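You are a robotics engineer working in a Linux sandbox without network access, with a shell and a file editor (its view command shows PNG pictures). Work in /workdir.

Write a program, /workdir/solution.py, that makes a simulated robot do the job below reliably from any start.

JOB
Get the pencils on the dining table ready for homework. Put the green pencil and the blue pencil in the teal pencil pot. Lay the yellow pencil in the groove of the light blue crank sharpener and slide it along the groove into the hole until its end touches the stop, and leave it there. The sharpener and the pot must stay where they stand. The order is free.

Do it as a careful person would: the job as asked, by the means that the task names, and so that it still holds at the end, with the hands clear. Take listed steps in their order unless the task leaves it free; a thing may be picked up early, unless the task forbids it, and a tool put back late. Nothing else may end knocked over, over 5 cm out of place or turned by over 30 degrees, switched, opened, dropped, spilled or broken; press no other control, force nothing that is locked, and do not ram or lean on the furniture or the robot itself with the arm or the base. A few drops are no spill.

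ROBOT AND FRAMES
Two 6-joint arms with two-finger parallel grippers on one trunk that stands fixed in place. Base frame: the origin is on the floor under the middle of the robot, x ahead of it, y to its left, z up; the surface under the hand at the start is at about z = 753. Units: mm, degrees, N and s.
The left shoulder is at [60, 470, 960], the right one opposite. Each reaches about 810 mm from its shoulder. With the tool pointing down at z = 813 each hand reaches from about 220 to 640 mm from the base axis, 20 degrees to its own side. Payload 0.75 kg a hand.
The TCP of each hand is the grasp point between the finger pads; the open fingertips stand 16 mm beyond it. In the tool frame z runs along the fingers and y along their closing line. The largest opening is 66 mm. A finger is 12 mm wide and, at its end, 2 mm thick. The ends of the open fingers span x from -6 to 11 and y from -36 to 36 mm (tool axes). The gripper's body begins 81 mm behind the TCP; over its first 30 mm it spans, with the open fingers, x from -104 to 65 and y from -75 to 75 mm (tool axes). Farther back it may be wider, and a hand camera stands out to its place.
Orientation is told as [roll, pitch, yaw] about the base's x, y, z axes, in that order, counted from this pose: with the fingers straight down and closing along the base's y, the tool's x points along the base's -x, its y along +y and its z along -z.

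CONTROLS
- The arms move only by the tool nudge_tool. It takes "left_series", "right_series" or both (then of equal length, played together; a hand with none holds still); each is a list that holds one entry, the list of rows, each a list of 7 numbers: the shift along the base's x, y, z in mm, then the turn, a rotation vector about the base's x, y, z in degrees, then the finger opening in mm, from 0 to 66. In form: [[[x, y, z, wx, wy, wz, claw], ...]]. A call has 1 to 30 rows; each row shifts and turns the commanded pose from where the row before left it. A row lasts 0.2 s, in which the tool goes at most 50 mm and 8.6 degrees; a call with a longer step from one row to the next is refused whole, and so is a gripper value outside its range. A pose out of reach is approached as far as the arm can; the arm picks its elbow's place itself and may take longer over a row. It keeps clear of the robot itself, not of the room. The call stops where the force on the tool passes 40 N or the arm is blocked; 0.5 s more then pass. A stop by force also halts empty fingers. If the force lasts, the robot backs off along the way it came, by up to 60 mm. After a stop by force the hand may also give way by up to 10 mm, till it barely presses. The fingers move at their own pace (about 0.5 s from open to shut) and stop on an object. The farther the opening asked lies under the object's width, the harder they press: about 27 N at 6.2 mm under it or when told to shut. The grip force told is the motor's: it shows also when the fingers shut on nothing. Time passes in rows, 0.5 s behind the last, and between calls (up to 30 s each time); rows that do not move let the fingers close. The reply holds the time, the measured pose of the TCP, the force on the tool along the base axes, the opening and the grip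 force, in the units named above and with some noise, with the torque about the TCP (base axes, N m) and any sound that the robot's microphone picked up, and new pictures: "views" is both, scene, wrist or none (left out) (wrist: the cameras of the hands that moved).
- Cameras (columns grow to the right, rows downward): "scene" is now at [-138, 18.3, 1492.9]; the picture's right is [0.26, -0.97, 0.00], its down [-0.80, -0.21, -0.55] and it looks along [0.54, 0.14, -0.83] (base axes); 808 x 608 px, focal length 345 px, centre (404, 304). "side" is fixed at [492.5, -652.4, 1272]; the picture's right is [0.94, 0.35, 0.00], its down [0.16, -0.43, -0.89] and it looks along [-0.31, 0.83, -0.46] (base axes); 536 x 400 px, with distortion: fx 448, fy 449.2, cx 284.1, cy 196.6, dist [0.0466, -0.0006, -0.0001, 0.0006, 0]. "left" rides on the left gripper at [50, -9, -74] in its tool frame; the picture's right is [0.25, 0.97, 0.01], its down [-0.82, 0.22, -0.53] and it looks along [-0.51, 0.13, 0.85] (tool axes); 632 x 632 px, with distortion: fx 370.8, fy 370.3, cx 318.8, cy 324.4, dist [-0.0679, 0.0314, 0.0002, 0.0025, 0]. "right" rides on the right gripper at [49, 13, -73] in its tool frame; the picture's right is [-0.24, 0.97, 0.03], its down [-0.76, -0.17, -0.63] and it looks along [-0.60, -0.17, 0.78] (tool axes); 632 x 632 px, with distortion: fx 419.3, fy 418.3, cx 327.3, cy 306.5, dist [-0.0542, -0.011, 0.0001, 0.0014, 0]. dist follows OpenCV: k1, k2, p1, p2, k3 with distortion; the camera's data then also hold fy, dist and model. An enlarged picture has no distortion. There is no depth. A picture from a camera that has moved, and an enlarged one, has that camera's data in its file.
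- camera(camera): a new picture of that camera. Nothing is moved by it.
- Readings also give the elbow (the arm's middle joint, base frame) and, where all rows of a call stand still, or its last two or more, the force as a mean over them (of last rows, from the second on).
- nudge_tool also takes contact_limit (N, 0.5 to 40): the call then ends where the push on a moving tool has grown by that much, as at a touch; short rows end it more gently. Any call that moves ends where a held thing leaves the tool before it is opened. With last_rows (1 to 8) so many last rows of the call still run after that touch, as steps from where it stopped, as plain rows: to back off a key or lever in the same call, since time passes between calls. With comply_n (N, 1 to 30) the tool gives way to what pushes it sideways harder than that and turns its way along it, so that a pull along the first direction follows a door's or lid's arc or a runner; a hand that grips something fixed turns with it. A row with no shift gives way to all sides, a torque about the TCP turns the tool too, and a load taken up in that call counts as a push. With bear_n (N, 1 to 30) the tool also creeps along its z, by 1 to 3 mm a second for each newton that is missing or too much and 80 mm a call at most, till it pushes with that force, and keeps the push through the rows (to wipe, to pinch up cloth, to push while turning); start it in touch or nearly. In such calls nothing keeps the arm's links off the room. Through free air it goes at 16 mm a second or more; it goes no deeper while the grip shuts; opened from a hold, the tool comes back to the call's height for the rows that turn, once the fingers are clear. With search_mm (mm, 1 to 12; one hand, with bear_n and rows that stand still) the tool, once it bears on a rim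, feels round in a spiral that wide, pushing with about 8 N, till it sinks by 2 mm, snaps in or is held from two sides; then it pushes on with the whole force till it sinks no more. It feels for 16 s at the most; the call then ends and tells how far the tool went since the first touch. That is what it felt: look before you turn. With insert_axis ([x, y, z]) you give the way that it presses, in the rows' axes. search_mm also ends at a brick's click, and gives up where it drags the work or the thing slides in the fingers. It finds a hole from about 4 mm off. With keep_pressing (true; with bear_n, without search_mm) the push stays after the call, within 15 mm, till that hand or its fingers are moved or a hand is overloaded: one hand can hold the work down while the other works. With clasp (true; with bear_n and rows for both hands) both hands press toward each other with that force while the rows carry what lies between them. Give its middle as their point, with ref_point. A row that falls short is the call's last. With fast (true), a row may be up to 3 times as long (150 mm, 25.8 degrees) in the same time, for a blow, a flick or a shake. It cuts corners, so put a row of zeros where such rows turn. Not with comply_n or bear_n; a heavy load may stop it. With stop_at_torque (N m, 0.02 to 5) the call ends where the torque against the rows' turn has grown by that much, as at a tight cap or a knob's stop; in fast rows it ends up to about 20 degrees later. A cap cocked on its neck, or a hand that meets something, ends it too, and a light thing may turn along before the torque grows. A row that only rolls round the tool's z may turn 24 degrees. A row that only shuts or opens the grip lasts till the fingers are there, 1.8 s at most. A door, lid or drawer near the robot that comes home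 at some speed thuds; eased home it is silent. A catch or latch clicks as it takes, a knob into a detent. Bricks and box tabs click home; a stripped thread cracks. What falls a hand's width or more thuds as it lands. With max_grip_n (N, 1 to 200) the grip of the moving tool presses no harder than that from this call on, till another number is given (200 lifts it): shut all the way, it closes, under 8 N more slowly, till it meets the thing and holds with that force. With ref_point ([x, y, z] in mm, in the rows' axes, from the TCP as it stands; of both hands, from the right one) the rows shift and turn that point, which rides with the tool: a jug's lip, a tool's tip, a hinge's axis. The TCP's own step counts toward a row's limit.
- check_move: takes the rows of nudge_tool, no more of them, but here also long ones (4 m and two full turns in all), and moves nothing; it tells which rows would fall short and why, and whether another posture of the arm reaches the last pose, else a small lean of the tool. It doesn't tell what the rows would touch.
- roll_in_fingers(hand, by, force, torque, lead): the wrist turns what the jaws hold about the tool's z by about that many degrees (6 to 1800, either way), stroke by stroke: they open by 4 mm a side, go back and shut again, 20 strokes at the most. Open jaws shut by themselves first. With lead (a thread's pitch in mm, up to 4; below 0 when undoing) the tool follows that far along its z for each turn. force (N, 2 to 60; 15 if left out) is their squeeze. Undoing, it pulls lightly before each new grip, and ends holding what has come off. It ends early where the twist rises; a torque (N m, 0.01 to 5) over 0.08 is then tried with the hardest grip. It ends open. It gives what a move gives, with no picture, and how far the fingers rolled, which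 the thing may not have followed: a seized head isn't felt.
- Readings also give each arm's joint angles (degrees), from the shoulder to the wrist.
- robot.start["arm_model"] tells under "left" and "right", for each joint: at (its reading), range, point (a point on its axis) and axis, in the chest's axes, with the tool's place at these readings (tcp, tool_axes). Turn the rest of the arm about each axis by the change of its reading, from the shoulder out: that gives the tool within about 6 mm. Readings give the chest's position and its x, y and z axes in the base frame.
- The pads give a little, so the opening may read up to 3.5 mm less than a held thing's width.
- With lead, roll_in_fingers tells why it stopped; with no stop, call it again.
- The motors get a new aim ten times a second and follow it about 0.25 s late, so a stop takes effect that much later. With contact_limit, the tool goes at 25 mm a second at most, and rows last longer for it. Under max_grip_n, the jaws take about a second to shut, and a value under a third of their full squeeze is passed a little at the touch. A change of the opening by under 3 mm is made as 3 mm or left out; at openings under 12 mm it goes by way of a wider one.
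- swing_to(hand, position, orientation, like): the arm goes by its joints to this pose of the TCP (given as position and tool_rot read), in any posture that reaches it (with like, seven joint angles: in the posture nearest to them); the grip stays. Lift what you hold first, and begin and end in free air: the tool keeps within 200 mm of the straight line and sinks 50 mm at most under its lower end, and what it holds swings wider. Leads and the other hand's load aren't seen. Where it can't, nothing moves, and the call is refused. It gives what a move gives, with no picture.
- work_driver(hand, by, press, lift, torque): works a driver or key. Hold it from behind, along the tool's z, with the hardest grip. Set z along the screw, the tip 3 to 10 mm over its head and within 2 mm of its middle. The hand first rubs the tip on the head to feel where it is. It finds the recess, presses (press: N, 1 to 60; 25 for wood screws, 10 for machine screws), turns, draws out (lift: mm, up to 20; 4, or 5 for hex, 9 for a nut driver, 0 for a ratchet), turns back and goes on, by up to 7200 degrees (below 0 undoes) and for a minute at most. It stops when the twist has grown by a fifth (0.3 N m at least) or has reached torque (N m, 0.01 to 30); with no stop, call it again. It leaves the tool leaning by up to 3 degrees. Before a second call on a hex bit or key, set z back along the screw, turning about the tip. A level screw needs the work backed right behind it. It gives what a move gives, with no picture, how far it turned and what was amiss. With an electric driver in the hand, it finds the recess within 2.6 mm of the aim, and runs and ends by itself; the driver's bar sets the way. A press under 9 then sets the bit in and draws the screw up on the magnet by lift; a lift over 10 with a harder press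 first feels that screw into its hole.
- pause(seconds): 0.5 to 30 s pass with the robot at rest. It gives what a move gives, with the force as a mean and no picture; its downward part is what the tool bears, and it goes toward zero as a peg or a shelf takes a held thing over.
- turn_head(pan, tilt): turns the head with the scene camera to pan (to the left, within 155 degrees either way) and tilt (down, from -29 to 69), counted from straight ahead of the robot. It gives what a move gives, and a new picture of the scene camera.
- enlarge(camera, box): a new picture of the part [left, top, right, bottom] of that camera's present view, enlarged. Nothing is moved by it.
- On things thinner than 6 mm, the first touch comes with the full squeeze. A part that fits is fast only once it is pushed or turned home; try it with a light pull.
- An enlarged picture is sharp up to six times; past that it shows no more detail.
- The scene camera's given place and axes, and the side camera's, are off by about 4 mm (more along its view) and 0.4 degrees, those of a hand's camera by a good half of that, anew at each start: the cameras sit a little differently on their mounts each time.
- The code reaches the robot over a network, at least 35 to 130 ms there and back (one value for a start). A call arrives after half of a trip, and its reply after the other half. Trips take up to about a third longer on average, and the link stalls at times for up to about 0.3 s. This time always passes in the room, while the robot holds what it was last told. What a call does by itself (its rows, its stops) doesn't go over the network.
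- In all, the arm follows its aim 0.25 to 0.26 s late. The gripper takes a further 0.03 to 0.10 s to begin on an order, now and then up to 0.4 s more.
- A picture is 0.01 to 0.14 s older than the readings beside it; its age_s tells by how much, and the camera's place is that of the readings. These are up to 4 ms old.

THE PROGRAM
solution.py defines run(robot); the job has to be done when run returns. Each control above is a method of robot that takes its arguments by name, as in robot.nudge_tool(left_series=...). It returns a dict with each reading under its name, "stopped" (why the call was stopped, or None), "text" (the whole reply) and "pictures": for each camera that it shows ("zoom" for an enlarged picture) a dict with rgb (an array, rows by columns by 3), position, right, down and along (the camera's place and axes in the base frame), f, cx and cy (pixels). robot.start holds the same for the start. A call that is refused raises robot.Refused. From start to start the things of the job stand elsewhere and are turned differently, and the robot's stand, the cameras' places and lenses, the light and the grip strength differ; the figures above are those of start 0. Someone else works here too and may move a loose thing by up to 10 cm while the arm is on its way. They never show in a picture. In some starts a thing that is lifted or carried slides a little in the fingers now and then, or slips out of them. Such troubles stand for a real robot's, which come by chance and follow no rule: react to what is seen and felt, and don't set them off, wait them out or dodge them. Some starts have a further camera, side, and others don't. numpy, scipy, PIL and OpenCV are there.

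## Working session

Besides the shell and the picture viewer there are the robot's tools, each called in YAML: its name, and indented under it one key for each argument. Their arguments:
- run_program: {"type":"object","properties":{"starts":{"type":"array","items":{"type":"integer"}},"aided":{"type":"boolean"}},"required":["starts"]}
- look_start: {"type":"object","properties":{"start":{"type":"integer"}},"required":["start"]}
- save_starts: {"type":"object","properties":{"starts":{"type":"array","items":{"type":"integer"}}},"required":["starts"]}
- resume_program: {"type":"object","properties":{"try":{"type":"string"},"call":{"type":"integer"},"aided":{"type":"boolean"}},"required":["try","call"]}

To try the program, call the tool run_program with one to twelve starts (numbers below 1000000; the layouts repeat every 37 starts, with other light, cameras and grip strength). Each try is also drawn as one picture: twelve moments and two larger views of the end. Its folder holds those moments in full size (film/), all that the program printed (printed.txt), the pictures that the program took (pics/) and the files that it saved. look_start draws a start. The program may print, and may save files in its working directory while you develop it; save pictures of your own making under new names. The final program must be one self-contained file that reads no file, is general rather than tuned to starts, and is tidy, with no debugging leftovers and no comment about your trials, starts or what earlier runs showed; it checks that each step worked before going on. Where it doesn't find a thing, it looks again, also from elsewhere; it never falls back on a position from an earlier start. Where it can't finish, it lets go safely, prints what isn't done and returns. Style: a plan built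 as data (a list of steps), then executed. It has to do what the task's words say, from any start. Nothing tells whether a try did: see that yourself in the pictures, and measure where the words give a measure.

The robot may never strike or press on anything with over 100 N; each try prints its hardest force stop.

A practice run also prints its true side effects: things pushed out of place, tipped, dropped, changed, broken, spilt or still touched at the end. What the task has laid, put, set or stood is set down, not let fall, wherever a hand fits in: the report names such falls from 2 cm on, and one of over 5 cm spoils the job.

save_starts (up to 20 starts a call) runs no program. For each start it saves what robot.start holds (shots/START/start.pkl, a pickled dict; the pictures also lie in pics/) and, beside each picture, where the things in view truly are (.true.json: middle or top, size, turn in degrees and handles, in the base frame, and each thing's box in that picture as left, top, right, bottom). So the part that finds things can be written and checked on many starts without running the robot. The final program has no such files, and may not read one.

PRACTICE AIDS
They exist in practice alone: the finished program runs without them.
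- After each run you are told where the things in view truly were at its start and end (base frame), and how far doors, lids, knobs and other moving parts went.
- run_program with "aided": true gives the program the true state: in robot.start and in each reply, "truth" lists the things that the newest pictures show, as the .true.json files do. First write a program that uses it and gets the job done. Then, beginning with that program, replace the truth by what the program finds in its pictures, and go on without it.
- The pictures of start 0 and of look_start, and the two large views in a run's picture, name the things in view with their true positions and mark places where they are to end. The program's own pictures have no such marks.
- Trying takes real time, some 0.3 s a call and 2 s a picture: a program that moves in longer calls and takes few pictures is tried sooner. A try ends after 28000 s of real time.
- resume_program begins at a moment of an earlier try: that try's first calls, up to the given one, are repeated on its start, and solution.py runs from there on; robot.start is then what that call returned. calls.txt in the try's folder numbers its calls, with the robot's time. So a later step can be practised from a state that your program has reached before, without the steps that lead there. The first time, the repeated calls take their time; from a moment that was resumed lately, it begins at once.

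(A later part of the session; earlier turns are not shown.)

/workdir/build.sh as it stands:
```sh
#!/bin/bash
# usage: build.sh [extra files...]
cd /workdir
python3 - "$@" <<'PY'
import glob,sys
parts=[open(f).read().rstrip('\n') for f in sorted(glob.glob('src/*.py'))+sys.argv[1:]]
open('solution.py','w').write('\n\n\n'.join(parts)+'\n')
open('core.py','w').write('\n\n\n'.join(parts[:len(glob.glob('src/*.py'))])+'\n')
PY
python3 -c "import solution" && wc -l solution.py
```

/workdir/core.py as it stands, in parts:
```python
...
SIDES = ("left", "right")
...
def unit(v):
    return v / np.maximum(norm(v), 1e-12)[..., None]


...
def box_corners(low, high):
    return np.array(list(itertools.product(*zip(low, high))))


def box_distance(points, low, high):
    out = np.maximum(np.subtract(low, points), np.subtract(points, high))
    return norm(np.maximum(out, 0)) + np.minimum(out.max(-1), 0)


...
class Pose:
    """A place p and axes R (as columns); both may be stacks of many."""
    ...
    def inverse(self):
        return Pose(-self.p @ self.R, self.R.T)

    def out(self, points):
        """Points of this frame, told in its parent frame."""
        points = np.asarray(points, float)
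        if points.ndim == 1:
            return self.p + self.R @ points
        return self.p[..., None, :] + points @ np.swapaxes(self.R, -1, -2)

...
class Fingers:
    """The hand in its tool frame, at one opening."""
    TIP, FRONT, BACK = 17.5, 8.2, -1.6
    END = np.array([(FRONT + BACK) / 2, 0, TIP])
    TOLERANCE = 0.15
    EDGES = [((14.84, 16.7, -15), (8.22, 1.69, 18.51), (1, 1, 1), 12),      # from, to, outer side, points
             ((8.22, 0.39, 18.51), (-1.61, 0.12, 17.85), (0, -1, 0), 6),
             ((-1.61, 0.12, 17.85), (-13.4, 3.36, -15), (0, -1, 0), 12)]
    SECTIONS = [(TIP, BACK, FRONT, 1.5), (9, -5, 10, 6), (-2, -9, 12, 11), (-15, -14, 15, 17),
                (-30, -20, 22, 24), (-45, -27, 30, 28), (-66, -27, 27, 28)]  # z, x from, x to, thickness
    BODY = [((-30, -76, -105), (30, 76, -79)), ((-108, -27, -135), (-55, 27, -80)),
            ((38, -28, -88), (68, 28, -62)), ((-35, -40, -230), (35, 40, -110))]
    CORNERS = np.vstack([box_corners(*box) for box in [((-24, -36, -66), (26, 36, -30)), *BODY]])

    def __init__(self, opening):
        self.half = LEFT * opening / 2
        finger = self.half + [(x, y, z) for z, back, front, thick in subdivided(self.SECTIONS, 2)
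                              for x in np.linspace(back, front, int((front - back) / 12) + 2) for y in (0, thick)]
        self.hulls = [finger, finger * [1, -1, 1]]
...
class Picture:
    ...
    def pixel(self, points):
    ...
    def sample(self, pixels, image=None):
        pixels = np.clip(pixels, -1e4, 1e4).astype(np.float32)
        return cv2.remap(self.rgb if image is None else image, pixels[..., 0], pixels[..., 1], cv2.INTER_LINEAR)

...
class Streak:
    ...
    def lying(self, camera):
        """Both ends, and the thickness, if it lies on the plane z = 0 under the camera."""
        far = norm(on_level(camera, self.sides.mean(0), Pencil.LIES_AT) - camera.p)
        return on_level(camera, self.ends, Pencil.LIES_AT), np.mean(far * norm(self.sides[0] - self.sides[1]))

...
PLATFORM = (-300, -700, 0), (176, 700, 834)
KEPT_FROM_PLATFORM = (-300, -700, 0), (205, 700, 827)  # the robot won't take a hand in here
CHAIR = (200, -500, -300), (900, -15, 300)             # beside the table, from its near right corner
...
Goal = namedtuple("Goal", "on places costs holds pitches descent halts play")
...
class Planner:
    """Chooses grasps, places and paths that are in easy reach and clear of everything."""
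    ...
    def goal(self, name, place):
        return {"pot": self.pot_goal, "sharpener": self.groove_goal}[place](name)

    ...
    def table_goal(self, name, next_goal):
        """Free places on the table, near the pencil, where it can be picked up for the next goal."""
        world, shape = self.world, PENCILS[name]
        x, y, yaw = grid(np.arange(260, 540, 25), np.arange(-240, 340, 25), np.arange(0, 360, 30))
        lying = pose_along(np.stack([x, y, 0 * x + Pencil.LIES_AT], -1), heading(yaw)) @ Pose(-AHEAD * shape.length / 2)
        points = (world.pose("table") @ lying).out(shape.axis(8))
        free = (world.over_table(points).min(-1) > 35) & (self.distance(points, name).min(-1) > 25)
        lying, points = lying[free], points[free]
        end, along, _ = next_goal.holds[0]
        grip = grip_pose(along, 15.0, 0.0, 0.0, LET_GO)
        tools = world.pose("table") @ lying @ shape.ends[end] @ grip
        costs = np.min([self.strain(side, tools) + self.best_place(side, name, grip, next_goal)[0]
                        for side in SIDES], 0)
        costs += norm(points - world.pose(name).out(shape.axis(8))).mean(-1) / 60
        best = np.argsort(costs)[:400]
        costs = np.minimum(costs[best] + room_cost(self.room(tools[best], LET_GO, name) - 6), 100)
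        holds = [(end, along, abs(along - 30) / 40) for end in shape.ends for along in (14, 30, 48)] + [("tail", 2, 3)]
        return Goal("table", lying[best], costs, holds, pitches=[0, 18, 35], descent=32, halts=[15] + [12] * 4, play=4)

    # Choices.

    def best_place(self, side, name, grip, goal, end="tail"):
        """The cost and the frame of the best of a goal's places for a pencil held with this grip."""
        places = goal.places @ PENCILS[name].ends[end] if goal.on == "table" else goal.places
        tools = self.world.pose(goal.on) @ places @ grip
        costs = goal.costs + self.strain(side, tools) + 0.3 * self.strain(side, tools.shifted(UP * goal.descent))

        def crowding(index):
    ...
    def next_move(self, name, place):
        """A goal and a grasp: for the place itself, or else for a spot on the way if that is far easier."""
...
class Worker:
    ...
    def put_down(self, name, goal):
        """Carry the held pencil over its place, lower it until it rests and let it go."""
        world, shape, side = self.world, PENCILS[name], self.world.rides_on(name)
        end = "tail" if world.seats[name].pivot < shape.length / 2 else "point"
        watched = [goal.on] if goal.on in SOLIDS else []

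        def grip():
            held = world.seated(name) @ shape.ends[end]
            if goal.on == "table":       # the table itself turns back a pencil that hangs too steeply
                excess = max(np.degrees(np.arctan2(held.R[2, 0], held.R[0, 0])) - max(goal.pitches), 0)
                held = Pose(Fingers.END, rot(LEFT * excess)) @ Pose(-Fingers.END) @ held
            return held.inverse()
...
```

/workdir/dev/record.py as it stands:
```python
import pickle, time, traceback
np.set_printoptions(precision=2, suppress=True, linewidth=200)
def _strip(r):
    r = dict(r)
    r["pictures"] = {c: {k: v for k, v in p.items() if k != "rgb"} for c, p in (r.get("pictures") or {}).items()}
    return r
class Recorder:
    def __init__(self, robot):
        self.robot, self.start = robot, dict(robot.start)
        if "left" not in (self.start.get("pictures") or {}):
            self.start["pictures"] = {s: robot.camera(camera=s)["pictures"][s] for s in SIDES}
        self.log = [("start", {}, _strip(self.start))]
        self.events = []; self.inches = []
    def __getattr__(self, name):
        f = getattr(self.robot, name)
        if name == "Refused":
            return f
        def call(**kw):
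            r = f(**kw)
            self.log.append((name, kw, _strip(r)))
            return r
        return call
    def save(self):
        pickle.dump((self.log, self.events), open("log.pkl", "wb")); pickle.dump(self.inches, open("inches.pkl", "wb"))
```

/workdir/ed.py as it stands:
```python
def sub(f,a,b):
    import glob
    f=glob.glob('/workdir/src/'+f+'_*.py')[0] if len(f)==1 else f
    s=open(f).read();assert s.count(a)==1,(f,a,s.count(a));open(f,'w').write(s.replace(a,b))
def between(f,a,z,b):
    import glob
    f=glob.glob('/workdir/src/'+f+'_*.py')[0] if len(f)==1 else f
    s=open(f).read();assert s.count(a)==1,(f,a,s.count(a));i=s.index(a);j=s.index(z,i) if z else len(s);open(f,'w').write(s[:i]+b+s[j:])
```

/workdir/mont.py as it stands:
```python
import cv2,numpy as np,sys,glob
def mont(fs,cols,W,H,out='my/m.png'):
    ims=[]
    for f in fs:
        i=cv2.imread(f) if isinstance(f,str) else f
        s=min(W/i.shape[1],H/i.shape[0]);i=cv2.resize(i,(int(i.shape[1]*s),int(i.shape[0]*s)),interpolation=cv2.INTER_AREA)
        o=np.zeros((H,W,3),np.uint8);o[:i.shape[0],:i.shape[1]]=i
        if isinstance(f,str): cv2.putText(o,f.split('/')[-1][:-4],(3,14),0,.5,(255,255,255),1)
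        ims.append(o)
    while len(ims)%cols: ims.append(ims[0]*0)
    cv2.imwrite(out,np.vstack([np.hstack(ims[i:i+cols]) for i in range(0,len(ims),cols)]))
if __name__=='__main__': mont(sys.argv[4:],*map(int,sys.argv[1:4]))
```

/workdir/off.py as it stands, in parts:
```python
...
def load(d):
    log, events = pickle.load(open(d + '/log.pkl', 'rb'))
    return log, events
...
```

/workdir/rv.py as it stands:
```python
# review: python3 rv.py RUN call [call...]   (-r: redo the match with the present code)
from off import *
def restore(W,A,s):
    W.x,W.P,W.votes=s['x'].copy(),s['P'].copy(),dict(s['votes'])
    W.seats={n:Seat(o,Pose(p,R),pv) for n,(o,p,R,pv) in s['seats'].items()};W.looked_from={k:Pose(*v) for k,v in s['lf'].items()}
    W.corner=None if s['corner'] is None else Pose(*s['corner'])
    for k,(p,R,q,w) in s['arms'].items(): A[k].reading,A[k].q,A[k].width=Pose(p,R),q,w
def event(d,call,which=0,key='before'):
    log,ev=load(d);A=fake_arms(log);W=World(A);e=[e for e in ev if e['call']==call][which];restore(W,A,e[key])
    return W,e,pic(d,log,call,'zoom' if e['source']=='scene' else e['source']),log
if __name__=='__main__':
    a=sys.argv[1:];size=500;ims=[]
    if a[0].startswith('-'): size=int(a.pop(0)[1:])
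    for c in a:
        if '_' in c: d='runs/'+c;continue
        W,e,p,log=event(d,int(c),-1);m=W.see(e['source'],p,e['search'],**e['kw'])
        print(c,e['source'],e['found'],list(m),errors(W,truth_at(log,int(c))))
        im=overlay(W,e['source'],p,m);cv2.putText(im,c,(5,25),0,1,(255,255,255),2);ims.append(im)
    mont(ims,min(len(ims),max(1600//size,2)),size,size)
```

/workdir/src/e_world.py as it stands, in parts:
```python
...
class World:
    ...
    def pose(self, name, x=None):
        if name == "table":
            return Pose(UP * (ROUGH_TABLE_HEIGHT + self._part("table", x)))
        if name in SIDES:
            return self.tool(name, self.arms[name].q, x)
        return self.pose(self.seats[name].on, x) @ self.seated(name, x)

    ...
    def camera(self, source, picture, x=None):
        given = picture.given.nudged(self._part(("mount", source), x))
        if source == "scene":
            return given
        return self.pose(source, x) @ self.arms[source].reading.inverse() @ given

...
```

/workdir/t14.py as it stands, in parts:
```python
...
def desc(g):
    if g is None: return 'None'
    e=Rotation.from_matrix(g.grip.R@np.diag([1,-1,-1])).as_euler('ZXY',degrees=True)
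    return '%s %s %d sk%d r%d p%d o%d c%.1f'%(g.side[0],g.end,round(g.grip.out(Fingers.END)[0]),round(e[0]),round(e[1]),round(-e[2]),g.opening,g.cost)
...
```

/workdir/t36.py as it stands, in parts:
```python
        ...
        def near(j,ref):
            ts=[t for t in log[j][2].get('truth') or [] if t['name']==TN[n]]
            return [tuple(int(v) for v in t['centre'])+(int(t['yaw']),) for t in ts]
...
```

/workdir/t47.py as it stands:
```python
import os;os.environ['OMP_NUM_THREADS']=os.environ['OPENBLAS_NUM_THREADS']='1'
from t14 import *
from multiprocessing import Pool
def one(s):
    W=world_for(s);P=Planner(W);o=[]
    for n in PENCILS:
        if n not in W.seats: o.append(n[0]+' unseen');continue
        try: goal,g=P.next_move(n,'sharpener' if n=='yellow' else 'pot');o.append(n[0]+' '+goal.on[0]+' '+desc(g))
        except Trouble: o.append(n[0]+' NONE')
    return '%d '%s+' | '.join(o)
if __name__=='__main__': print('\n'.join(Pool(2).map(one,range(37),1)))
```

```bash
cd /workdir && cat > t48.py <<'E'
from rv import *
import glob
c=[]
for d in sorted(glob.glob('runs/025*')):
    log,ev=load(d)
    for e in ev:
        if e['source']!='scene': continue
        for s in SIDES:
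            if any(v[0]==s for v in e['after']['seats'].values()):
                T=Pose(*e['after']['arms'][s][:2]);z=log[e['call']][2]['pictures']['zoom'];b=T.out([-85,0,-105.]);v=b-z['position']
                px=np.array([v@z['right'],v@z['down']])/(v@z['along'])*z['f']+[z['cx'],z['cy']]
                if 90<px[0]<720 and 90<px[1]<520: c.append((-abs(unit(v)@T.R[:,1]),d,e['call'],s))
c.sort();ims=[];used=set()
for k,d,call,s in c:
    if d in used or len(ims)>2: continue
    used.add(d);W,e,p,log=event(d,call,-1,'after');seen=W.camera('scene',p).inverse()@W.pose(s);print(k,d,call)
    # rectify onto the tool's x-z plane, 2 px per mm
    X,Z=np.meshgrid(np.arange(-150,100,.5),np.arange(-220,30,.5));im=p.sample(p.pixel(seen.out(np.stack([X,0*X,Z],-1))))
    im=np.ascontiguousarray((255*(im[...,::-1]/255)**.6).clip(0,255).astype(np.uint8))
    for lo,hi in Fingers.BODY: cv2.rectangle(im,((lo[0]+150)*2,(lo[2]+220)*2),((hi[0]+150)*2,(hi[2]+220)*2),(0,255,0),1)
    cv2.circle(im,(306,475),3,(0,0,255),-1);ims.append(im)
mont(ims,3,500,500)
E
python3 t48.py
```

```text
-0.6954147219559317 runs/025_start77 66
-0.6904638768758327 runs/025_start44 74
-0.6686077836434331 runs/025_start56 59
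```

View /workdir/my/m.png

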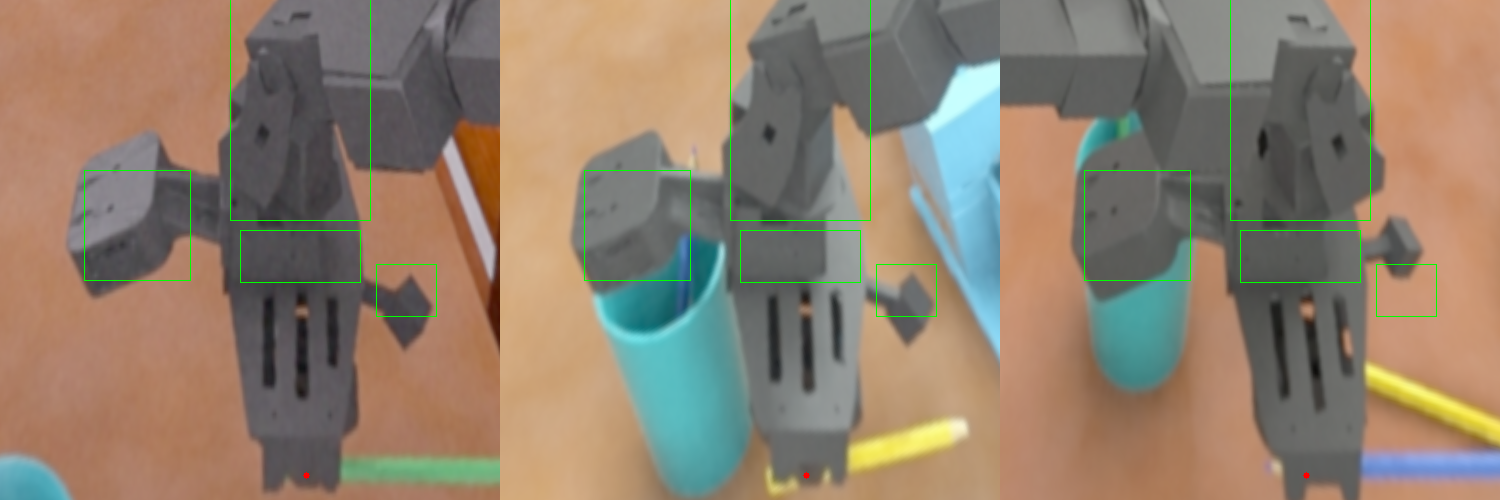

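```bash
cd /workdir && ls runs/*/clear.pkl; grep -l clear.pkl t*.py; cat > t49.py <<'E'
from off import *
import glob,re
out=pickle.load(open(sorted(glob.glob('runs/*/clear.pkl'))[-1],'rb'))
new=np.vstack([box_corners(*b) for b in [((-24,-36,-66),(26,36,-30)),Fingers.BODY[0],((-108,-25,-135),(-55,25,-90)),*Fingers.BODY[2:]]])
L=[]
for yaw,pitch,poses,r in out:
    m=re.search(r'\(row (\d+): ([^;]*)',r['text']);k=int(m.group(1)) if m else None
    P=Pose(np.array([p for p,_ in poses]),np.array([R for _,R in poses]))
    def first(C,hi):
        b=np.flatnonzero(box_distance(P.out(C),(-300,-700,0),hi).min(-1)<=0);return int(P.p[b[0],0]) if len(b) else 0
    L.append('%d/%d: %s%s old %d new %d'%(yaw,pitch,int(P.p[k,0]) if k else 0,'j' if m and 'joint' in m.group(2) else '',first(Fingers.CORNERS,(205,700,827)),first(new,(205,700,838))))
for i in range(0,len(L),5): print(' | '.join(L[i:i+5]))
E
python3 t49.py
```

```text
runs/012_start3/clear.pkl
runs/013_start3/clear.pkl
t20.py
20/-15: 0 old 230 new 230 | 20/0: 220 old 235 new 235 | 20/12: 230 old 245 new 250 | 20/24: 320 old 335 new 340 | 20/35: 330 old 345 new 345
0/-15: 0 old 220 new 220 | 0/0: 0 old 225 new 225 | 0/12: 0 old 230 new 240 | 0/24: 320 old 335 new 340 | 0/35: 335 old 345 new 345
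0/-15: 0 old 220 new 220 | 0/0: 0 old 225 new 225 | 0/12: 0 old 230 new 240 | 0/24: 320 old 335 new 340 | 0/35: 335 old 345 new 345
-45/-15: 225 old 240 new 240 | -45/0: 235 old 245 new 245 | -45/12: 240 old 250 new 255 | -45/24: 290 old 315 new 315 | -45/35: 300 old 340 new 335
-90/-15: 235 old 240 new 240 | -90/0: 235 old 240 new 240 | -90/12: 235 old 240 new 240 | -90/24: 245 old 240 new 280 | -90/35: 380j old 280 new 280
-135/-15: 245 old 280 new 280 | -135/0: 235 old 245 new 270 | -135/12: 225 old 240 new 240 | -135/24: 380j old 235 new 235 | -135/35: 380j old 230 new 230
180/-15: 250 old 285 new 285 | 180/0: 0 old 230 new 270 | 180/12: 0 old 220 new 220 | 180/24: 0 old 0 new 0 | 180/35: 380 old 0 new 0
135/-15: 245 old 280 new 280 | 135/0: 235 old 245 new 270 | 135/12: 225 old 240 new 240 | 135/24: 220 old 235 new 235 | 135/35: 0 old 230 new 230
90/-15: 235 old 240 new 240 | 90/0: 235 old 240 new 240 | 90/12: 235 old 240 new 240 | 90/24: 245 old 240 new 280 | 90/35: 250 old 280 new 280
```

```bash
cd /workdir && python3 - <<'E'
from ed import *
sub('f','(205, 700, 827)','(205, 700, 835)')
sub('c','((-108, -27, -135), (-55, 27, -80))','((-108, -27, -135), (-55, 27, -88))')
E
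./build.sh; python3 t47.py > my/plan_new.txt; diff my/plan_old.txt my/plan_new.txt | grep '^[>]';  ./build.sh dev/record.py dev/hook.py
```

```text
1779 solution.py
> 2 g p l point 23 sk0 r0 p12 o20 c0.1 | b p r point 23 sk0 r0 p0 o20 c0.9 | y s l tail 12 sk0 r0 p-5 o20 c3.4
> 3 g p r point 23 sk-10 r0 p0 o20 c2.0 | b p r tail 12 sk0 r0 p0 o20 c1.5 | y s l tail 12 sk0 r0 p-5 o20 c3.4
> 8 g p r point 23 sk0 r0 p12 o20 c0.3 | b p r tail 12 sk0 r10 p0 o20 c4.0 | y s l tail 12 sk0 r10 p-5 o20 c6.5
> 12 g p l tail 22 sk0 r-10 p0 o20 c5.8 | b p r point 23 sk0 r0 p12 o20 c0.2 | y s l tail 8 sk0 r-10 p15 o14 c8.3
> 16 g p r point 23 sk0 r0 p0 o20 c1.0 | b p r point 23 sk0 r-10 p0 o20 c3.7 | y s l tail 12 sk0 r0 p-5 o20 c5.0
> 18 g p l point 23 sk0 r0 p12 o20 c0.2 | b p r point 23 sk0 r10 p12 o20 c2.6 | y s l tail 12 sk0 r0 p-5 o20 c3.4
> 20 g p r point 23 sk0 r0 p12 o20 c0.2 | b t r tail 48 sk10 r10 p0 o20 c15.8 | y s l tail 12 sk0 r0 p-5 o20 c3.4
> 23 g p r tail 12 sk-10 r0 p12 o20 c2.2 | b p r point 23 sk10 r0 p34 o20 c2.0 | y s l tail 12 sk0 r0 p5 o20 c3.1
> 24 g p r tail 22 sk0 r10 p0 o20 c4.3 | b p r point 23 sk0 r10 p0 o20 c4.3 | y s l tail 12 sk0 r0 p-15 o20 c3.6
> 29 g p r point 23 sk0 r0 p0 o20 c0.9 | b p r tail 22 sk-10 r10 p0 o20 c6.1 | y s l tail 12 sk0 r0 p-15 o20 c3.7
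> 30 g p l point 23 sk0 r0 p12 o20 c0.1 | b p l tail 12 sk0 r0 p24 o20 c1.2 | y s l tail 12 sk0 r0 p5 o20 c3.9
> 31 g p l tail 12 sk0 r0 p12 o20 c1.3 | b p r point 23 sk0 r0 p12 o20 c0.2 | y t l point 30 sk0 r0 p18 o20 c6.0
> 32 g p r point 23 sk0 r0 p12 o20 c0.3 | b t r point 48 sk0 r0 p0 o20 c3.0 | y t l tail 48 sk0 r0 p0 o20 c5.3
> 34 g p r point 23 sk0 r0 p12 o20 c0.2 | b p l tail 12 sk0 r0 p12 o20 c1.2 | y s l tail 12 sk0 r0 p5 o20 c3.1
> 35 g p l point 23 sk0 r0 p12 o20 c0.2 | b p r tail 12 sk0 r0 p12 o20 c2.0 | y s l tail 12 sk0 r0 p-5 o20 c3.5
> 36 g p l point 23 sk0 r0 p12 o20 c0.2 | b p r point 23 sk10 r0 p0 o20 c2.4 | y s l tail 12 sk0 r10 p-5 o20 c6.4
1868 solution.py
```

run_program:
  starts: [32,69,57,49]
  aided: true

```text
start 32: the program ran to its end; ended at 354 s after 211 calls; force stops 0; side effects: none; picture: runs/030_start32/film.png
truly, at the start (base frame, mm): coloured pencil middle [375.0, -220.0, 751.0], turned -100.0 degrees; pencil pot middle [393.0, -74.0, 795.0], turned -135.0 degrees; coloured pencil middle [230.0, -80.0, 751.0], turned -49.0 degrees; pencil middle [247.0, 4.0, 751.0], turned -3.0 degrees; sharpener bore top [383.0, 127.0, 797.0], turned -95.0 degrees; crank pencil sharpener middle [404.0, 125.0, 797.0], turned -95.0 degrees; sharpener crank middle [510.0, 115.0, 788.0], turned to -0.0 degrees (shut 0.0, open 360.0)
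truly, at the end (base frame, mm): coloured pencil middle [382.0, -68.0, 811.0], turned -57.0 degrees; pencil pot middle [393.0, -74.0, 795.0], turned -135.0 degrees; coloured pencil middle [396.0, -57.0, 813.0], turned 116.0 degrees; pencil middle [381.0, 126.0, 801.0], turned -5.0 degrees; sharpener bore top [383.0, 127.0, 797.0], turned -95.0 degrees
truly, parts that move: sharpener crank turns from 0 (shut) to 360 (open) degrees: -0 at the start, -0 to -0 on the way, 0 at the end
put the blue pencil in the pot
put the green pencil in the pot
lay the yellow pencil in the groove
lay the yellow pencil in the groove
slide the yellow pencil to the stop
All done.

start 69: the program ran to its end; ended at 331 s after 202 calls; force stops 0; side effects: none; picture: runs/030_start69/film.png
truly, at the start (base frame, mm): coloured pencil middle [375.0, -219.0, 751.0], turned -100.0 degrees; pencil pot middle [393.0, -74.0, 795.0], turned -135.0 degrees; coloured pencil middle [230.0, -80.0, 751.0], turned -49.0 degrees; pencil middle [247.0, 4.0, 751.0], turned -3.0 degrees; sharpener bore top [383.0, 127.0, 797.0], turned -95.0 degrees; crank pencil sharpener middle [404.0, 125.0, 797.0], turned -95.0 degrees; sharpener crank middle [509.0, 116.0, 788.0], turned to -0.0 degrees (shut 0.0, open 360.0)
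truly, at the end (base frame, mm): coloured pencil middle [379.0, -66.0, 813.0], turned 119.0 degrees; pencil pot middle [393.0, -74.0, 795.0], turned -135.0 degrees; coloured pencil middle [397.0, -60.0, 811.0], turned 115.0 degrees; pencil middle [382.0, 127.0, 801.0], turned -5.0 degrees; sharpener bore top [384.0, 127.0, 797.0], turned -95.0 degrees
truly, parts that move: sharpener crank turns from 0 (shut) to 360 (open) degrees: -0 at the start, -0 to -0 on the way, -0 at the end
put the blue pencil in the pot
put the green pencil in the pot
  the green pencil is not where it was
put the green pencil in the pot
lay the yellow pencil in the groove
lay the yellow pencil in the groove
slide the yellow pencil to the stop
All done.

start 57: the program ran to its end; ended at 313 s after 197 calls; force stops 0; side effects: none; picture: runs/030_start57/film.png
truly, at the start (base frame, mm): coloured pencil middle [558.0, -138.0, 755.0], turned -79.0 degrees; pencil pot middle [488.0, 18.0, 799.0], turned -72.0 degrees; coloured pencil middle [406.0, -105.0, 755.0], turned -82.0 degrees; pencil middle [398.0, 144.0, 755.0], turned 160.0 degrees; sharpener bore top [517.0, 198.0, 802.0], turned -86.0 degrees; crank pencil sharpener middle [538.0, 200.0, 802.0], turned -86.0 degrees
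truly, at the end (base frame, mm): coloured pencil middle [498.0, 16.0, 816.0], turned 12.0 degrees; pencil pot middle [488.0, 18.0, 799.0], turned -72.0 degrees; coloured pencil middle [497.0, 31.0, 817.0], turned 64.0 degrees; pencil middle [515.0, 198.0, 805.0], turned 4.0 degrees; sharpener bore top [517.0, 198.0, 802.0], turned -86.0 degrees
truly, parts that move: sharpener crank turns from 0 (shut) to 360 (open) degrees: -0 at the start, -0 to -0 on the way, 0 at the end
put the blue pencil in the pot
lay the yellow pencil in the groove
slide the yellow pencil to the stop
put the green pencil in the pot
put the green pencil in the pot
All done.

start 49: the program ran to its end; ended at 295 s after 170 calls; force stops 0; side effects: none; picture: runs/030_start49/film.png
truly, at the start (base frame, mm): coloured pencil middle [332.0, -191.0, 752.0], turned -64.0 degrees; pencil pot middle [365.0, -71.0, 796.0], turned 96.0 degrees; coloured pencil middle [279.0, 12.0, 752.0], turned -35.0 degrees; pencil middle [390.0, -11.0, 752.0], turned -11.0 degrees; sharpener bore top [430.0, 103.0, 798.0], turned -80.0 degrees; crank pencil sharpener middle [451.0, 107.0, 798.0], turned -80.0 degrees; sharpener crank middle [555.0, 125.0, 788.0], turned to -0.0 degrees (shut 0.0, open 360.0)
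truly, at the end (base frame, mm): coloured pencil middle [375.0, -85.0, 814.0], turned 156.0 degrees; pencil pot middle [365.0, -71.0, 796.0], turned 96.0 degrees; coloured pencil middle [375.0, -75.0, 814.0], turned 151.0 degrees; pencil middle [429.0, 104.0, 802.0], turned 10.0 degrees; sharpener bore top [431.0, 103.0, 798.0], turned -80.0 degrees
truly, parts that move: sharpener crank turns from 0 (shut) to 360 (open) degrees: -0 at the start, -0 to -0 on the way, 0 at the end
put the green pencil in the pot
put the blue pencil in the pot
lay the yellow pencil in the groove
  the yellow pencil is not where it was
lay the yellow pencil in the groove
slide the yellow pencil to the stop
All done.
```

```bash
cd /workdir && for s in 32 69 57; do grep "TROUBLE\|pick_up" runs/030_start$s/trace.txt; echo; done; cat > t50.py <<'E'
from rv import *
from t14 import desc
d='runs/030_start57';log,ev=load(d)
c=[int(l.split()[0]) for l in open(d+'/trace.txt') if 'pick_up green' in l][0]
for dy in(0,5,10,15,20):
    W,e,p,_=event(d,c,-1,'after');P=Planner(W);W.corner=W.corner@Pose([0,dy,0])
    try: goal,g=P.next_move('green','pot');print(dy,W.corner.p,goal.on,desc(g))
    except Trouble as t: print(dy,t)
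E
python3 t50.py; timeout 520 python3 mc.py 333
```

```text
12 pick_up blue right point [23. -0.  0. 12.] o20 c0.4
47 pick_up green right tail [ 12. -10. -10.   0.] o20 c7.5
90 pick_up yellow right tail [48. -0.  0. -0.] o20 c6.4
129 pick_up yellow left tail [12. -0.  0.  5.] o20 c3.1

12 pick_up blue right point [ 23. -10.   0.  12.] o20 c1.3
47 pick_up green right tail [ 12. -10. -10.   0.] o20 c7.4
49 TROUBLE the green pencil is not where it was
60 pick_up green right point [23. -0.  0. -0.] o20 c0.9
97 pick_up yellow left tail [48. -0.  0. -0.] o20 c5.4
130 pick_up yellow left tail [12. -0.  0.  5.] o20 c3.1

12 pick_up blue right point [23. -0.  0. 12.] o20 c0.2
48 pick_up yellow left tail [12. -0.  0. -5.] o20 c3.4
126 pick_up green right point [ 48. -10. -10.   0.] o20 c7.8
165 pick_up green right point [23. -0.  0. 12.] o20 c0.2

0 [ 389.83 -210.95    0.  ] table r point 48 sk-10 r-10 p0 o20 c7.8
5 [ 389.35 -205.97    0.  ] table r point 48 sk-10 r-10 p0 o20 c8.2
10 [ 388.86 -200.99    0.  ] table r point 48 sk-10 r-10 p0 o20 c11.4
15 no hand can get at the green pencil
20 no hand can get at the green pencil
{'pot': 211, 'sharpener': 89, 'table': 26, None: 7} max t 13.44403338432312
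[(23, 'g [ 219. -124.] -94'), (47, 'b [ 562. -152.] 33'), (74, 'y [502.  99.] -53'), (168, 'b [ 646. -116.] -79'), (213, 'y [523.  37.] 169'), (279, 'b [584. -85.] -79'), (318, 'y [484.   8.] 26')]
```

```bash
cd /workdir && python3 - <<'E'
from ed import *
sub('g','''end = "tail" if world.seats[name].pivot < shape.length / 2 else "point"''','''end = "tail" if world.seats[name].near.R[0, 0] > 0 else "point"''')
between('f','''        holds = [(end, along, abs(along - 30) / 40)''','''    # Choices.''','''        holds = [(end, along, abs(along - 30) / 40) for end in shape.ends for along in (14, 30, 48, 68)]
        return Goal("table", lying[best], costs, holds=[*holds, ("tail", 2, 3)], pitches=[-18, 0, 18, 35],
                    descent=32, halts=[15] + [12] * 4, play=4)

''')
E
./build.sh; python3 mc.py 0 23 47 74 168 213 279 318; python3 t50.py
```

```text
1780 solution.py
{'pot': 0, 'sharpener': 0, 'table': 1, None: 6} max t 8.388292074203491
[(23, 'g [ 219. -124.] -94'), (47, 'b [ 562. -152.] 33'), (74, 'y [502.  99.] -53'), (168, 'b [ 646. -116.] -79'), (213, 'y [523.  37.] 169'), (279, 'r tail 68 sk-20 r10 p-18 o20 c15.2'), (318, 'y [484.   8.] 26')]
0 [ 389.83 -210.95    0.  ] table r tail 30 sk0 r10 p-18 o20 c5.9
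5 [ 389.35 -205.97    0.  ] table r tail 48 sk-10 r10 p-18 o20 c6.0
10 [ 388.86 -200.99    0.  ] table r tail 30 sk-10 r10 p-18 o20 c6.2
15 [ 388.38 -196.02    0.  ] table r tail 30 sk-10 r10 p-18 o20 c6.2
20 [ 387.89 -191.04    0.  ] table r tail 30 sk-10 r10 p-18 o20 c6.2
```

```bash
cd /workdir && ./build.sh && awk 'length>120' solution.py; cp -r src my/src_031; cp solution.py my/solution_031.py; ls runs | sed 's/.*start//' | sort -nu | tr '\n' ' '
```

```text
1780 solution.py
0 1 2 3 4 5 6 7 8 9 10 11 12 13 14 15 16 17 18 19 20 21 22 23 24 25 26 27 28 29 30 31 32 33 34 35 36 37 38 39 40 41 42 43 44 45 46 47 48 49 50 51 52 53 54 55 56 57 69 74 75 76 77 78 79 
```

run_program:
  starts: [106,94,60,61,65,66,68,73,82,83,84,85]

```text
start 106: the program ran to its end; ended at 351 s after 209 calls; force stops 0; side effects: none; picture: runs/031_start106/film.png
truly, at the start (base frame, mm): coloured pencil middle [375.0, -219.0, 751.0], turned -100.0 degrees; pencil pot middle [393.0, -74.0, 795.0], turned -135.0 degrees; coloured pencil middle [230.0, -80.0, 751.0], turned -49.0 degrees; pencil middle [247.0, 4.0, 751.0], turned -3.0 degrees; sharpener bore top [383.0, 127.0, 797.0], turned -95.0 degrees; crank pencil sharpener middle [404.0, 125.0, 797.0], turned -95.0 degrees; sharpener crank middle [509.0, 116.0, 788.0], turned to -0.0 degrees (shut 0.0, open 360.0)
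truly, at the end (base frame, mm): coloured pencil middle [381.0, -68.0, 812.0], turned -62.0 degrees; pencil pot middle [393.0, -74.0, 795.0], turned -135.0 degrees; coloured pencil middle [396.0, -56.0, 813.0], turned 117.0 degrees; pencil middle [382.0, 126.0, 801.0], turned -5.0 degrees; sharpener bore top [384.0, 127.0, 797.0], turned -95.0 degrees
truly, parts that move: sharpener crank turns from 0 (shut) to 360 (open) degrees: -0 at the start, -0 to -0 on the way, 0 at the end
put the blue pencil in the pot
put the green pencil in the pot
lay the yellow pencil in the groove
lay the yellow pencil in the groove
slide the yellow pencil to the stop
All done.

start 94: the program ran to its end; ended at 385 s after 237 calls; force stops 0; side effects: none; picture: runs/031_start94/film.png
truly, at the start (base frame, mm): coloured pencil middle [558.0, -138.0, 755.0], turned -79.0 degrees; pencil pot middle [488.0, 18.0, 799.0], turned -72.0 degrees; coloured pencil middle [406.0, -105.0, 755.0], turned -82.0 degrees; pencil middle [398.0, 144.0, 755.0], turned 160.0 degrees; sharpener bore top [517.0, 198.0, 802.0], turned -86.0 degrees; crank pencil sharpener middle [538.0, 200.0, 802.0], turned -86.0 degrees; sharpener crank middle [643.0, 208.0, 792.0], turned to -0.0 degrees (shut 0.0, open 360.0)
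truly, at the end (base frame, mm): coloured pencil middle [502.0, 21.0, 816.0], turned 14.0 degrees; pencil pot middle [488.0, 18.0, 799.0], turned -72.0 degrees; coloured pencil middle [484.0, 38.0, 819.0], turned 77.0 degrees; pencil middle [515.0, 198.0, 805.0], turned 5.0 degrees; sharpener bore top [517.0, 198.0, 802.0], turned -85.0 degrees
truly, parts that move: sharpener crank turns from 0 (shut) to 360 (open) degrees: -0 at the start, -0 to -0 on the way, -0 at the end
put the blue pencil in the pot
lay the yellow pencil in the groove
  the yellow pencil is not where it was
put the green pencil in the pot
put the green pencil in the pot
lay the yellow pencil in the groove
lay the yellow pencil in the groove
slide the yellow pencil to the stop
All done.

start 60: the program ran to its end; ended at 255 s after 160 calls; force stops 0; side effects: none; picture: runs/031_start60/film.png
truly, at the start (base frame, mm): coloured pencil middle [336.0, -137.0, 751.0], turned 100.0 degrees; pencil pot middle [401.0, -114.0, 795.0], turned -163.0 degrees; coloured pencil middle [255.0, -80.0, 751.0], turned -94.0 degrees; pencil middle [362.0, 24.0, 751.0], turned 0.0 degrees; sharpener bore top [361.0, 152.0, 798.0], turned -93.0 degrees; crank pencil sharpener middle [382.0, 151.0, 798.0], turned -93.0 degrees; sharpener crank middle [488.0, 145.0, 788.0], turned to -0.0 degrees (shut 0.0, open 360.0)
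truly, at the end (base frame, mm): coloured pencil middle [390.0, -103.0, 813.0], turned 89.0 degrees; pencil pot middle [401.0, -114.0, 795.0], turned -163.0 degrees; coloured pencil middle [411.0, -119.0, 811.0], turned 148.0 degrees; pencil middle [360.0, 150.0, 801.0], turned -3.0 degrees; sharpener bore top [362.0, 152.0, 798.0], turned -93.0 degrees; crank pencil sharpener middle [383.0, 151.0, 798.0], turned -93.0 degrees
truly, parts that move: sharpener crank turns from 0 (shut) to 360 (open) degrees: -0 at the start, -0 to -0 on the way, 0 at the end
put the blue pencil in the pot
put the green pencil in the pot
lay the yellow pencil in the groove
slide the yellow pencil to the stop
All done.

start 61: the program ran to its end; ended at 432 s after 253 calls; force stops 0; side effects: none; picture: runs/031_start61/film.png
truly, at the start (base frame, mm): coloured pencil middle [284.0, -148.0, 751.0], turned -127.0 degrees; pencil pot middle [403.0, -25.0, 795.0], turned -82.0 degrees; coloured pencil middle [267.0, -48.0, 751.0], turned -144.0 degrees; pencil middle [282.0, 53.0, 751.0], turned 57.0 degrees; sharpener bore top [386.0, 165.0, 797.0], turned -78.0 degrees; crank pencil sharpener middle [407.0, 170.0, 797.0], turned -78.0 degrees; sharpener crank middle [510.0, 191.0, 788.0], turned to -0.0 degrees (shut 0.0, open 360.0)
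truly, at the end (base frame, mm): coloured pencil middle [413.0, -36.0, 812.0], turned -4.0 degrees; pencil pot middle [403.0, -25.0, 795.0], turned -82.0 degrees; coloured pencil middle [398.0, -11.0, 814.0], turned -60.0 degrees; pencil middle [384.0, 166.0, 801.0], turned 12.0 degrees; sharpener bore top [386.0, 165.0, 797.0], turned -78.0 degrees; crank pencil sharpener middle [407.0, 170.0, 797.0], turned -78.0 degrees
truly, parts that move: sharpener crank turns from 0 (shut) to 360 (open) degrees: -0 at the start, -0 to -0 on the way, -0 at the end
lay the yellow pencil in the groove
slide the yellow pencil to the stop
  the left camera does not show the yellow pencil
slide the yellow pencil to the stop
  the left camera does not show the yellow pencil
put the blue pencil in the pot
put the green pencil in the pot
slide the yellow pencil to the stop
  the left camera does not show the yellow pencil
slide the yellow pencil to the stop
  the left camera does not show the yellow pencil
slide the yellow pencil to the stop
  the left camera does not show the yellow pencil
slide the yellow pencil to the stop
  the left camera does not show the yellow pencil
slide the yellow pencil to the stop
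  the left camera does not show the yellow pencil
slide the yellow pencil to the stop
  the left camera does not show the yellow pencil
Not done: slide the yellow pencil to the stop

start 65: the program ran to its end; ended at 308 s after 189 calls; force stops 0; side effects: none; picture: runs/031_start65/film.png
truly, at the start (base frame, mm): coloured pencil middle [449.0, -116.0, 752.0], turned 4.0 degrees; pencil pot middle [490.0, -38.0, 796.0], turned -104.0 degrees; coloured pencil middle [328.0, -35.0, 752.0], turned 18.0 degrees; pencil middle [433.0, 47.0, 752.0], turned 169.0 degrees; sharpener bore top [441.0, 137.0, 799.0], turned -72.0 degrees; crank pencil sharpener middle [462.0, 143.0, 799.0], turned -72.0 degrees; sharpener crank middle [562.0, 176.0, 789.0], turned to -0.0 degrees (shut 0.0, open 360.0)
truly, at the end (base frame, mm): coloured pencil middle [489.0, -21.0, 815.0], turned -105.0 degrees; pencil pot middle [490.0, -38.0, 796.0], turned -104.0 degrees; coloured pencil middle [503.0, -46.0, 813.0], turned -173.0 degrees; pencil middle [441.0, 136.0, 802.0], turned 18.0 degrees; sharpener bore top [443.0, 137.0, 799.0], turned -72.0 degrees
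truly, parts that move: sharpener crank turns from 0 (shut) to 360 (open) degrees: -0 at the start, -0 to -0 on the way, 0 at the end
put the green pencil in the pot
put the blue pencil in the pot
lay the yellow pencil in the groove
lay the yellow pencil in the groove
slide the yellow pencil to the stop
All done.

start 66: the program ran to its end; ended at 334 s after 193 calls; force stops 0; side effects: none; picture: runs/031_start66/film.png
truly, at the start (base frame, mm): coloured pencil middle [403.0, -157.0, 747.0], turned -73.0 degrees; pencil pot middle [417.0, -35.0, 791.0], turned 100.0 degrees; coloured pencil middle [304.0, -114.0, 747.0], turned -97.0 degrees; pencil middle [429.0, 107.0, 747.0], turned 24.0 degrees; sharpener bore top [397.0, 202.0, 794.0], turned -86.0 degrees; crank pencil sharpener middle [419.0, 203.0, 794.0], turned -86.0 degrees; sharpener crank middle [524.0, 210.0, 784.0], turned to -0.0 degrees (shut 0.0, open 360.0)
truly, at the end (base frame, mm): coloured pencil middle [430.0, -30.0, 808.0], turned 170.0 degrees; pencil pot middle [417.0, -35.0, 791.0], turned 100.0 degrees; coloured pencil middle [429.0, -47.0, 809.0], turned -2.0 degrees; pencil middle [397.0, 201.0, 797.0], turned 3.0 degrees; sharpener bore top [399.0, 202.0, 794.0], turned -86.0 degrees; crank pencil sharpener middle [420.0, 203.0, 794.0], turned -86.0 degrees
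truly, parts that move: sharpener crank turns from 0 (shut) to 360 (open) degrees: -0 at the start, -0 to -0 on the way, 0 at the end
put the blue pencil in the pot
lay the yellow pencil in the groove
  the yellow pencil has no place in reach
put the green pencil in the pot
lay the yellow pencil in the groove
slide the yellow pencil to the stop
All done.

start 68: the program ran to its end; ended at 324 s after 201 calls; force stops 0; side effects: none; picture: runs/031_start68/film.png
truly, at the start (base frame, mm): coloured pencil middle [395.0, -153.0, 756.0], turned -87.0 degrees; pencil pot middle [501.0, -23.0, 800.0], turned -73.0 degrees; coloured pencil middle [364.0, 10.0, 756.0], turned -117.0 degrees; pencil middle [464.0, 82.0, 756.0], turned -178.0 degrees; sharpener bore top [472.0, 176.0, 802.0], turned -96.0 degrees; crank pencil sharpener middle [493.0, 174.0, 802.0], turned -96.0 degrees; sharpener crank middle [598.0, 163.0, 793.0], turned to -0.0 degrees (shut 0.0, open 360.0)
truly, at the end (base frame, mm): coloured pencil middle [512.0, -16.0, 815.0], turned -2.0 degrees; pencil pot middle [501.0, -23.0, 800.0], turned -73.0 degrees; coloured pencil middle [492.0, -9.0, 817.0], turned 78.0 degrees; pencil middle [470.0, 176.0, 806.0], turned -6.0 degrees; sharpener bore top [472.0, 176.0, 802.0], turned -96.0 degrees
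truly, parts that move: sharpener crank turns from 0 (shut) to 360 (open) degrees: -0 at the start, -0 to -0 on the way, -0 at the end
put the blue pencil in the pot
  the left camera does not show the blue pencil
put the green pencil in the pot
put the blue pencil in the pot
lay the yellow pencil in the groove
lay the yellow pencil in the groove
slide the yellow pencil to the stop
All done.

start 73: the program ran to its end; ended at 255 s after 153 calls; force stops 0; side effects: none; picture: runs/031_start73/film.png
truly, at the start (base frame, mm): coloured pencil middle [406.0, -175.0, 748.0], turned -131.0 degrees; pencil pot middle [467.0, -42.0, 792.0], turned -87.0 degrees; coloured pencil middle [308.0, 106.0, 748.0], turned -98.0 degrees; pencil middle [387.0, 21.0, 748.0], turned -132.0 degrees; sharpener bore top [445.0, 171.0, 794.0], turned -113.0 degrees; crank pencil sharpener middle [465.0, 162.0, 794.0], turned -113.0 degrees; sharpener crank middle [562.0, 121.0, 785.0], turned to -0.0 degrees (shut 0.0, open 360.0)
truly, at the end (base frame, mm): coloured pencil middle [478.0, -30.0, 809.0], turned -2.0 degrees; pencil pot middle [467.0, -42.0, 792.0], turned -87.0 degrees; coloured pencil middle [468.0, -55.0, 809.0], turned -90.0 degrees; pencil middle [444.0, 171.0, 798.0], turned -23.0 degrees; sharpener bore top [446.0, 170.0, 794.0], turned -113.0 degrees
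truly, parts that move: sharpener crank turns from 0 (shut) to 360 (open) degrees: -0 at the start, -0 to -0 on the way, 0 at the end
put the blue pencil in the pot
put the green pencil in the pot
lay the yellow pencil in the groove
slide the yellow pencil to the stop
All done.

start 82: the program ran to its end; ended at 237 s after 152 calls; force stops 0; side effects: none; picture: runs/031_start82/film.png
truly, at the start (base frame, mm): coloured pencil middle [345.0, -167.0, 748.0], turned 50.0 degrees; pencil pot middle [472.0, -85.0, 792.0], turned -104.0 degrees; coloured pencil middle [297.0, 2.0, 748.0], turned -93.0 degrees; pencil middle [399.0, -15.0, 748.0], turned -125.0 degrees; sharpener bore top [434.0, 126.0, 795.0], turned -106.0 degrees; crank pencil sharpener middle [455.0, 120.0, 795.0], turned -106.0 degrees; sharpener crank middle [557.0, 91.0, 785.0], turned to -0.0 degrees (shut 0.0, open 360.0)
truly, at the end (base frame, mm): coloured pencil middle [479.0, -99.0, 810.0], turned 152.0 degrees; pencil pot middle [473.0, -85.0, 792.0], turned -104.0 degrees; coloured pencil middle [491.0, -89.0, 811.0], turned -16.0 degrees; pencil middle [433.0, 125.0, 798.0], turned -16.0 degrees; sharpener bore top [435.0, 125.0, 795.0], turned -106.0 degrees
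truly, parts that move: sharpener crank turns from 0 (shut) to 360 (open) degrees: -0 at the start, -0 to -0 on the way, 0 at the end
put the blue pencil in the pot
put the green pencil in the pot
lay the yellow pencil in the groove
slide the yellow pencil to the stop
All done.

start 83: the program ran to its end; ended at 248 s after 151 calls; force stops 0; side effects: none; picture: runs/031_start83/film.png
truly, at the start (base frame, mm): coloured pencil middle [357.0, -92.0, 757.0], turned -93.0 degrees; pencil pot middle [506.0, -14.0, 801.0], turned -170.0 degrees; coloured pencil middle [421.0, -52.0, 757.0], turned -68.0 degrees; pencil middle [465.0, 90.0, 757.0], turned 38.0 degrees; sharpener bore top [475.0, 215.0, 804.0], turned -101.0 degrees; crank pencil sharpener middle [496.0, 211.0, 804.0], turned -101.0 degrees
truly, at the end (base frame, mm): coloured pencil middle [518.0, -7.0, 818.0], turned -5.0 degrees; pencil pot middle [506.0, -14.0, 801.0], turned -170.0 degrees; coloured pencil middle [503.0, -3.0, 818.0], turned 76.0 degrees; pencil middle [474.0, 216.0, 807.0], turned -11.0 degrees; sharpener bore top [476.0, 215.0, 804.0], turned -101.0 degrees
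truly, parts that move: sharpener crank turns from 0 (shut) to 360 (open) degrees: -0 at the start, -0 to -0 on the way, 0 at the end
put the green pencil in the pot
put the blue pencil in the pot
lay the yellow pencil in the groove
slide the yellow pencil to the stop
All done.

start 84: the program ran to its end; ended at 230 s after 148 calls; force stops 0; side effects: none; picture: runs/031_start84/film.png
truly, at the start (base frame, mm): coloured pencil middle [484.0, -212.0, 758.0], turned 33.0 degrees; pencil pot middle [499.0, -124.0, 802.0], turned -150.0 degrees; coloured pencil middle [382.0, -16.0, 758.0], turned 125.0 degrees; pencil middle [369.0, 105.0, 758.0], turned 58.0 degrees; sharpener bore top [499.0, 168.0, 804.0], turned -104.0 degrees; crank pencil sharpener middle [519.0, 163.0, 804.0], turned -104.0 degrees
truly, at the end (base frame, mm): coloured pencil middle [510.0, -137.0, 821.0], turned 154.0 degrees; pencil pot middle [499.0, -124.0, 802.0], turned -149.0 degrees; coloured pencil middle [516.0, -126.0, 821.0], turned -20.0 degrees; pencil middle [499.0, 167.0, 808.0], turned -14.0 degrees; sharpener bore top [501.0, 168.0, 804.0], turned -104.0 degrees
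truly, parts that move: sharpener crank turns from 0 (shut) to 360 (open) degrees: -0 at the start, -0 to -0 on the way, 0 at the end
lay the yellow pencil in the groove
slide the yellow pencil to the stop
put the blue pencil in the pot
put the green pencil in the pot
All done.

start 85: the program ran to its end; ended at 299 s after 186 calls; force stops 0; side effects: none; picture: runs/031_start85/film.png
truly, at the start (base frame, mm): coloured pencil middle [457.0, -33.0, 754.0], turned 172.0 degrees; pencil pot middle [471.0, 83.0, 798.0], turned 74.0 degrees; coloured pencil middle [315.0, -51.0, 754.0], turned 104.0 degrees; pencil middle [403.0, 141.0, 754.0], turned 175.0 degrees; sharpener bore top [436.0, 219.0, 800.0], turned -85.0 degrees; crank pencil sharpener middle [458.0, 221.0, 800.0], turned -85.0 degrees; sharpener crank middle [563.0, 231.0, 791.0], turned to -0.0 degrees (shut 0.0, open 360.0)
truly, at the end (base frame, mm): coloured pencil middle [489.0, 87.0, 817.0], turned 1.0 degrees; pencil pot middle [471.0, 83.0, 798.0], turned 74.0 degrees; coloured pencil middle [480.0, 93.0, 814.0], turned 18.0 degrees; pencil middle [435.0, 217.0, 804.0], turned 5.0 degrees; sharpener bore top [437.0, 219.0, 800.0], turned -85.0 degrees; crank pencil sharpener middle [458.0, 221.0, 800.0], turned -85.0 degrees
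truly, parts that move: sharpener crank turns from 0 (shut) to 360 (open) degrees: -0 at the start, -0 to -0 on the way, -0 at the end
put the green pencil in the pot
put the blue pencil in the pot
lay the yellow pencil in the groove
lay the yellow pencil in the groove
slide the yellow pencil to the stop
All done.
```

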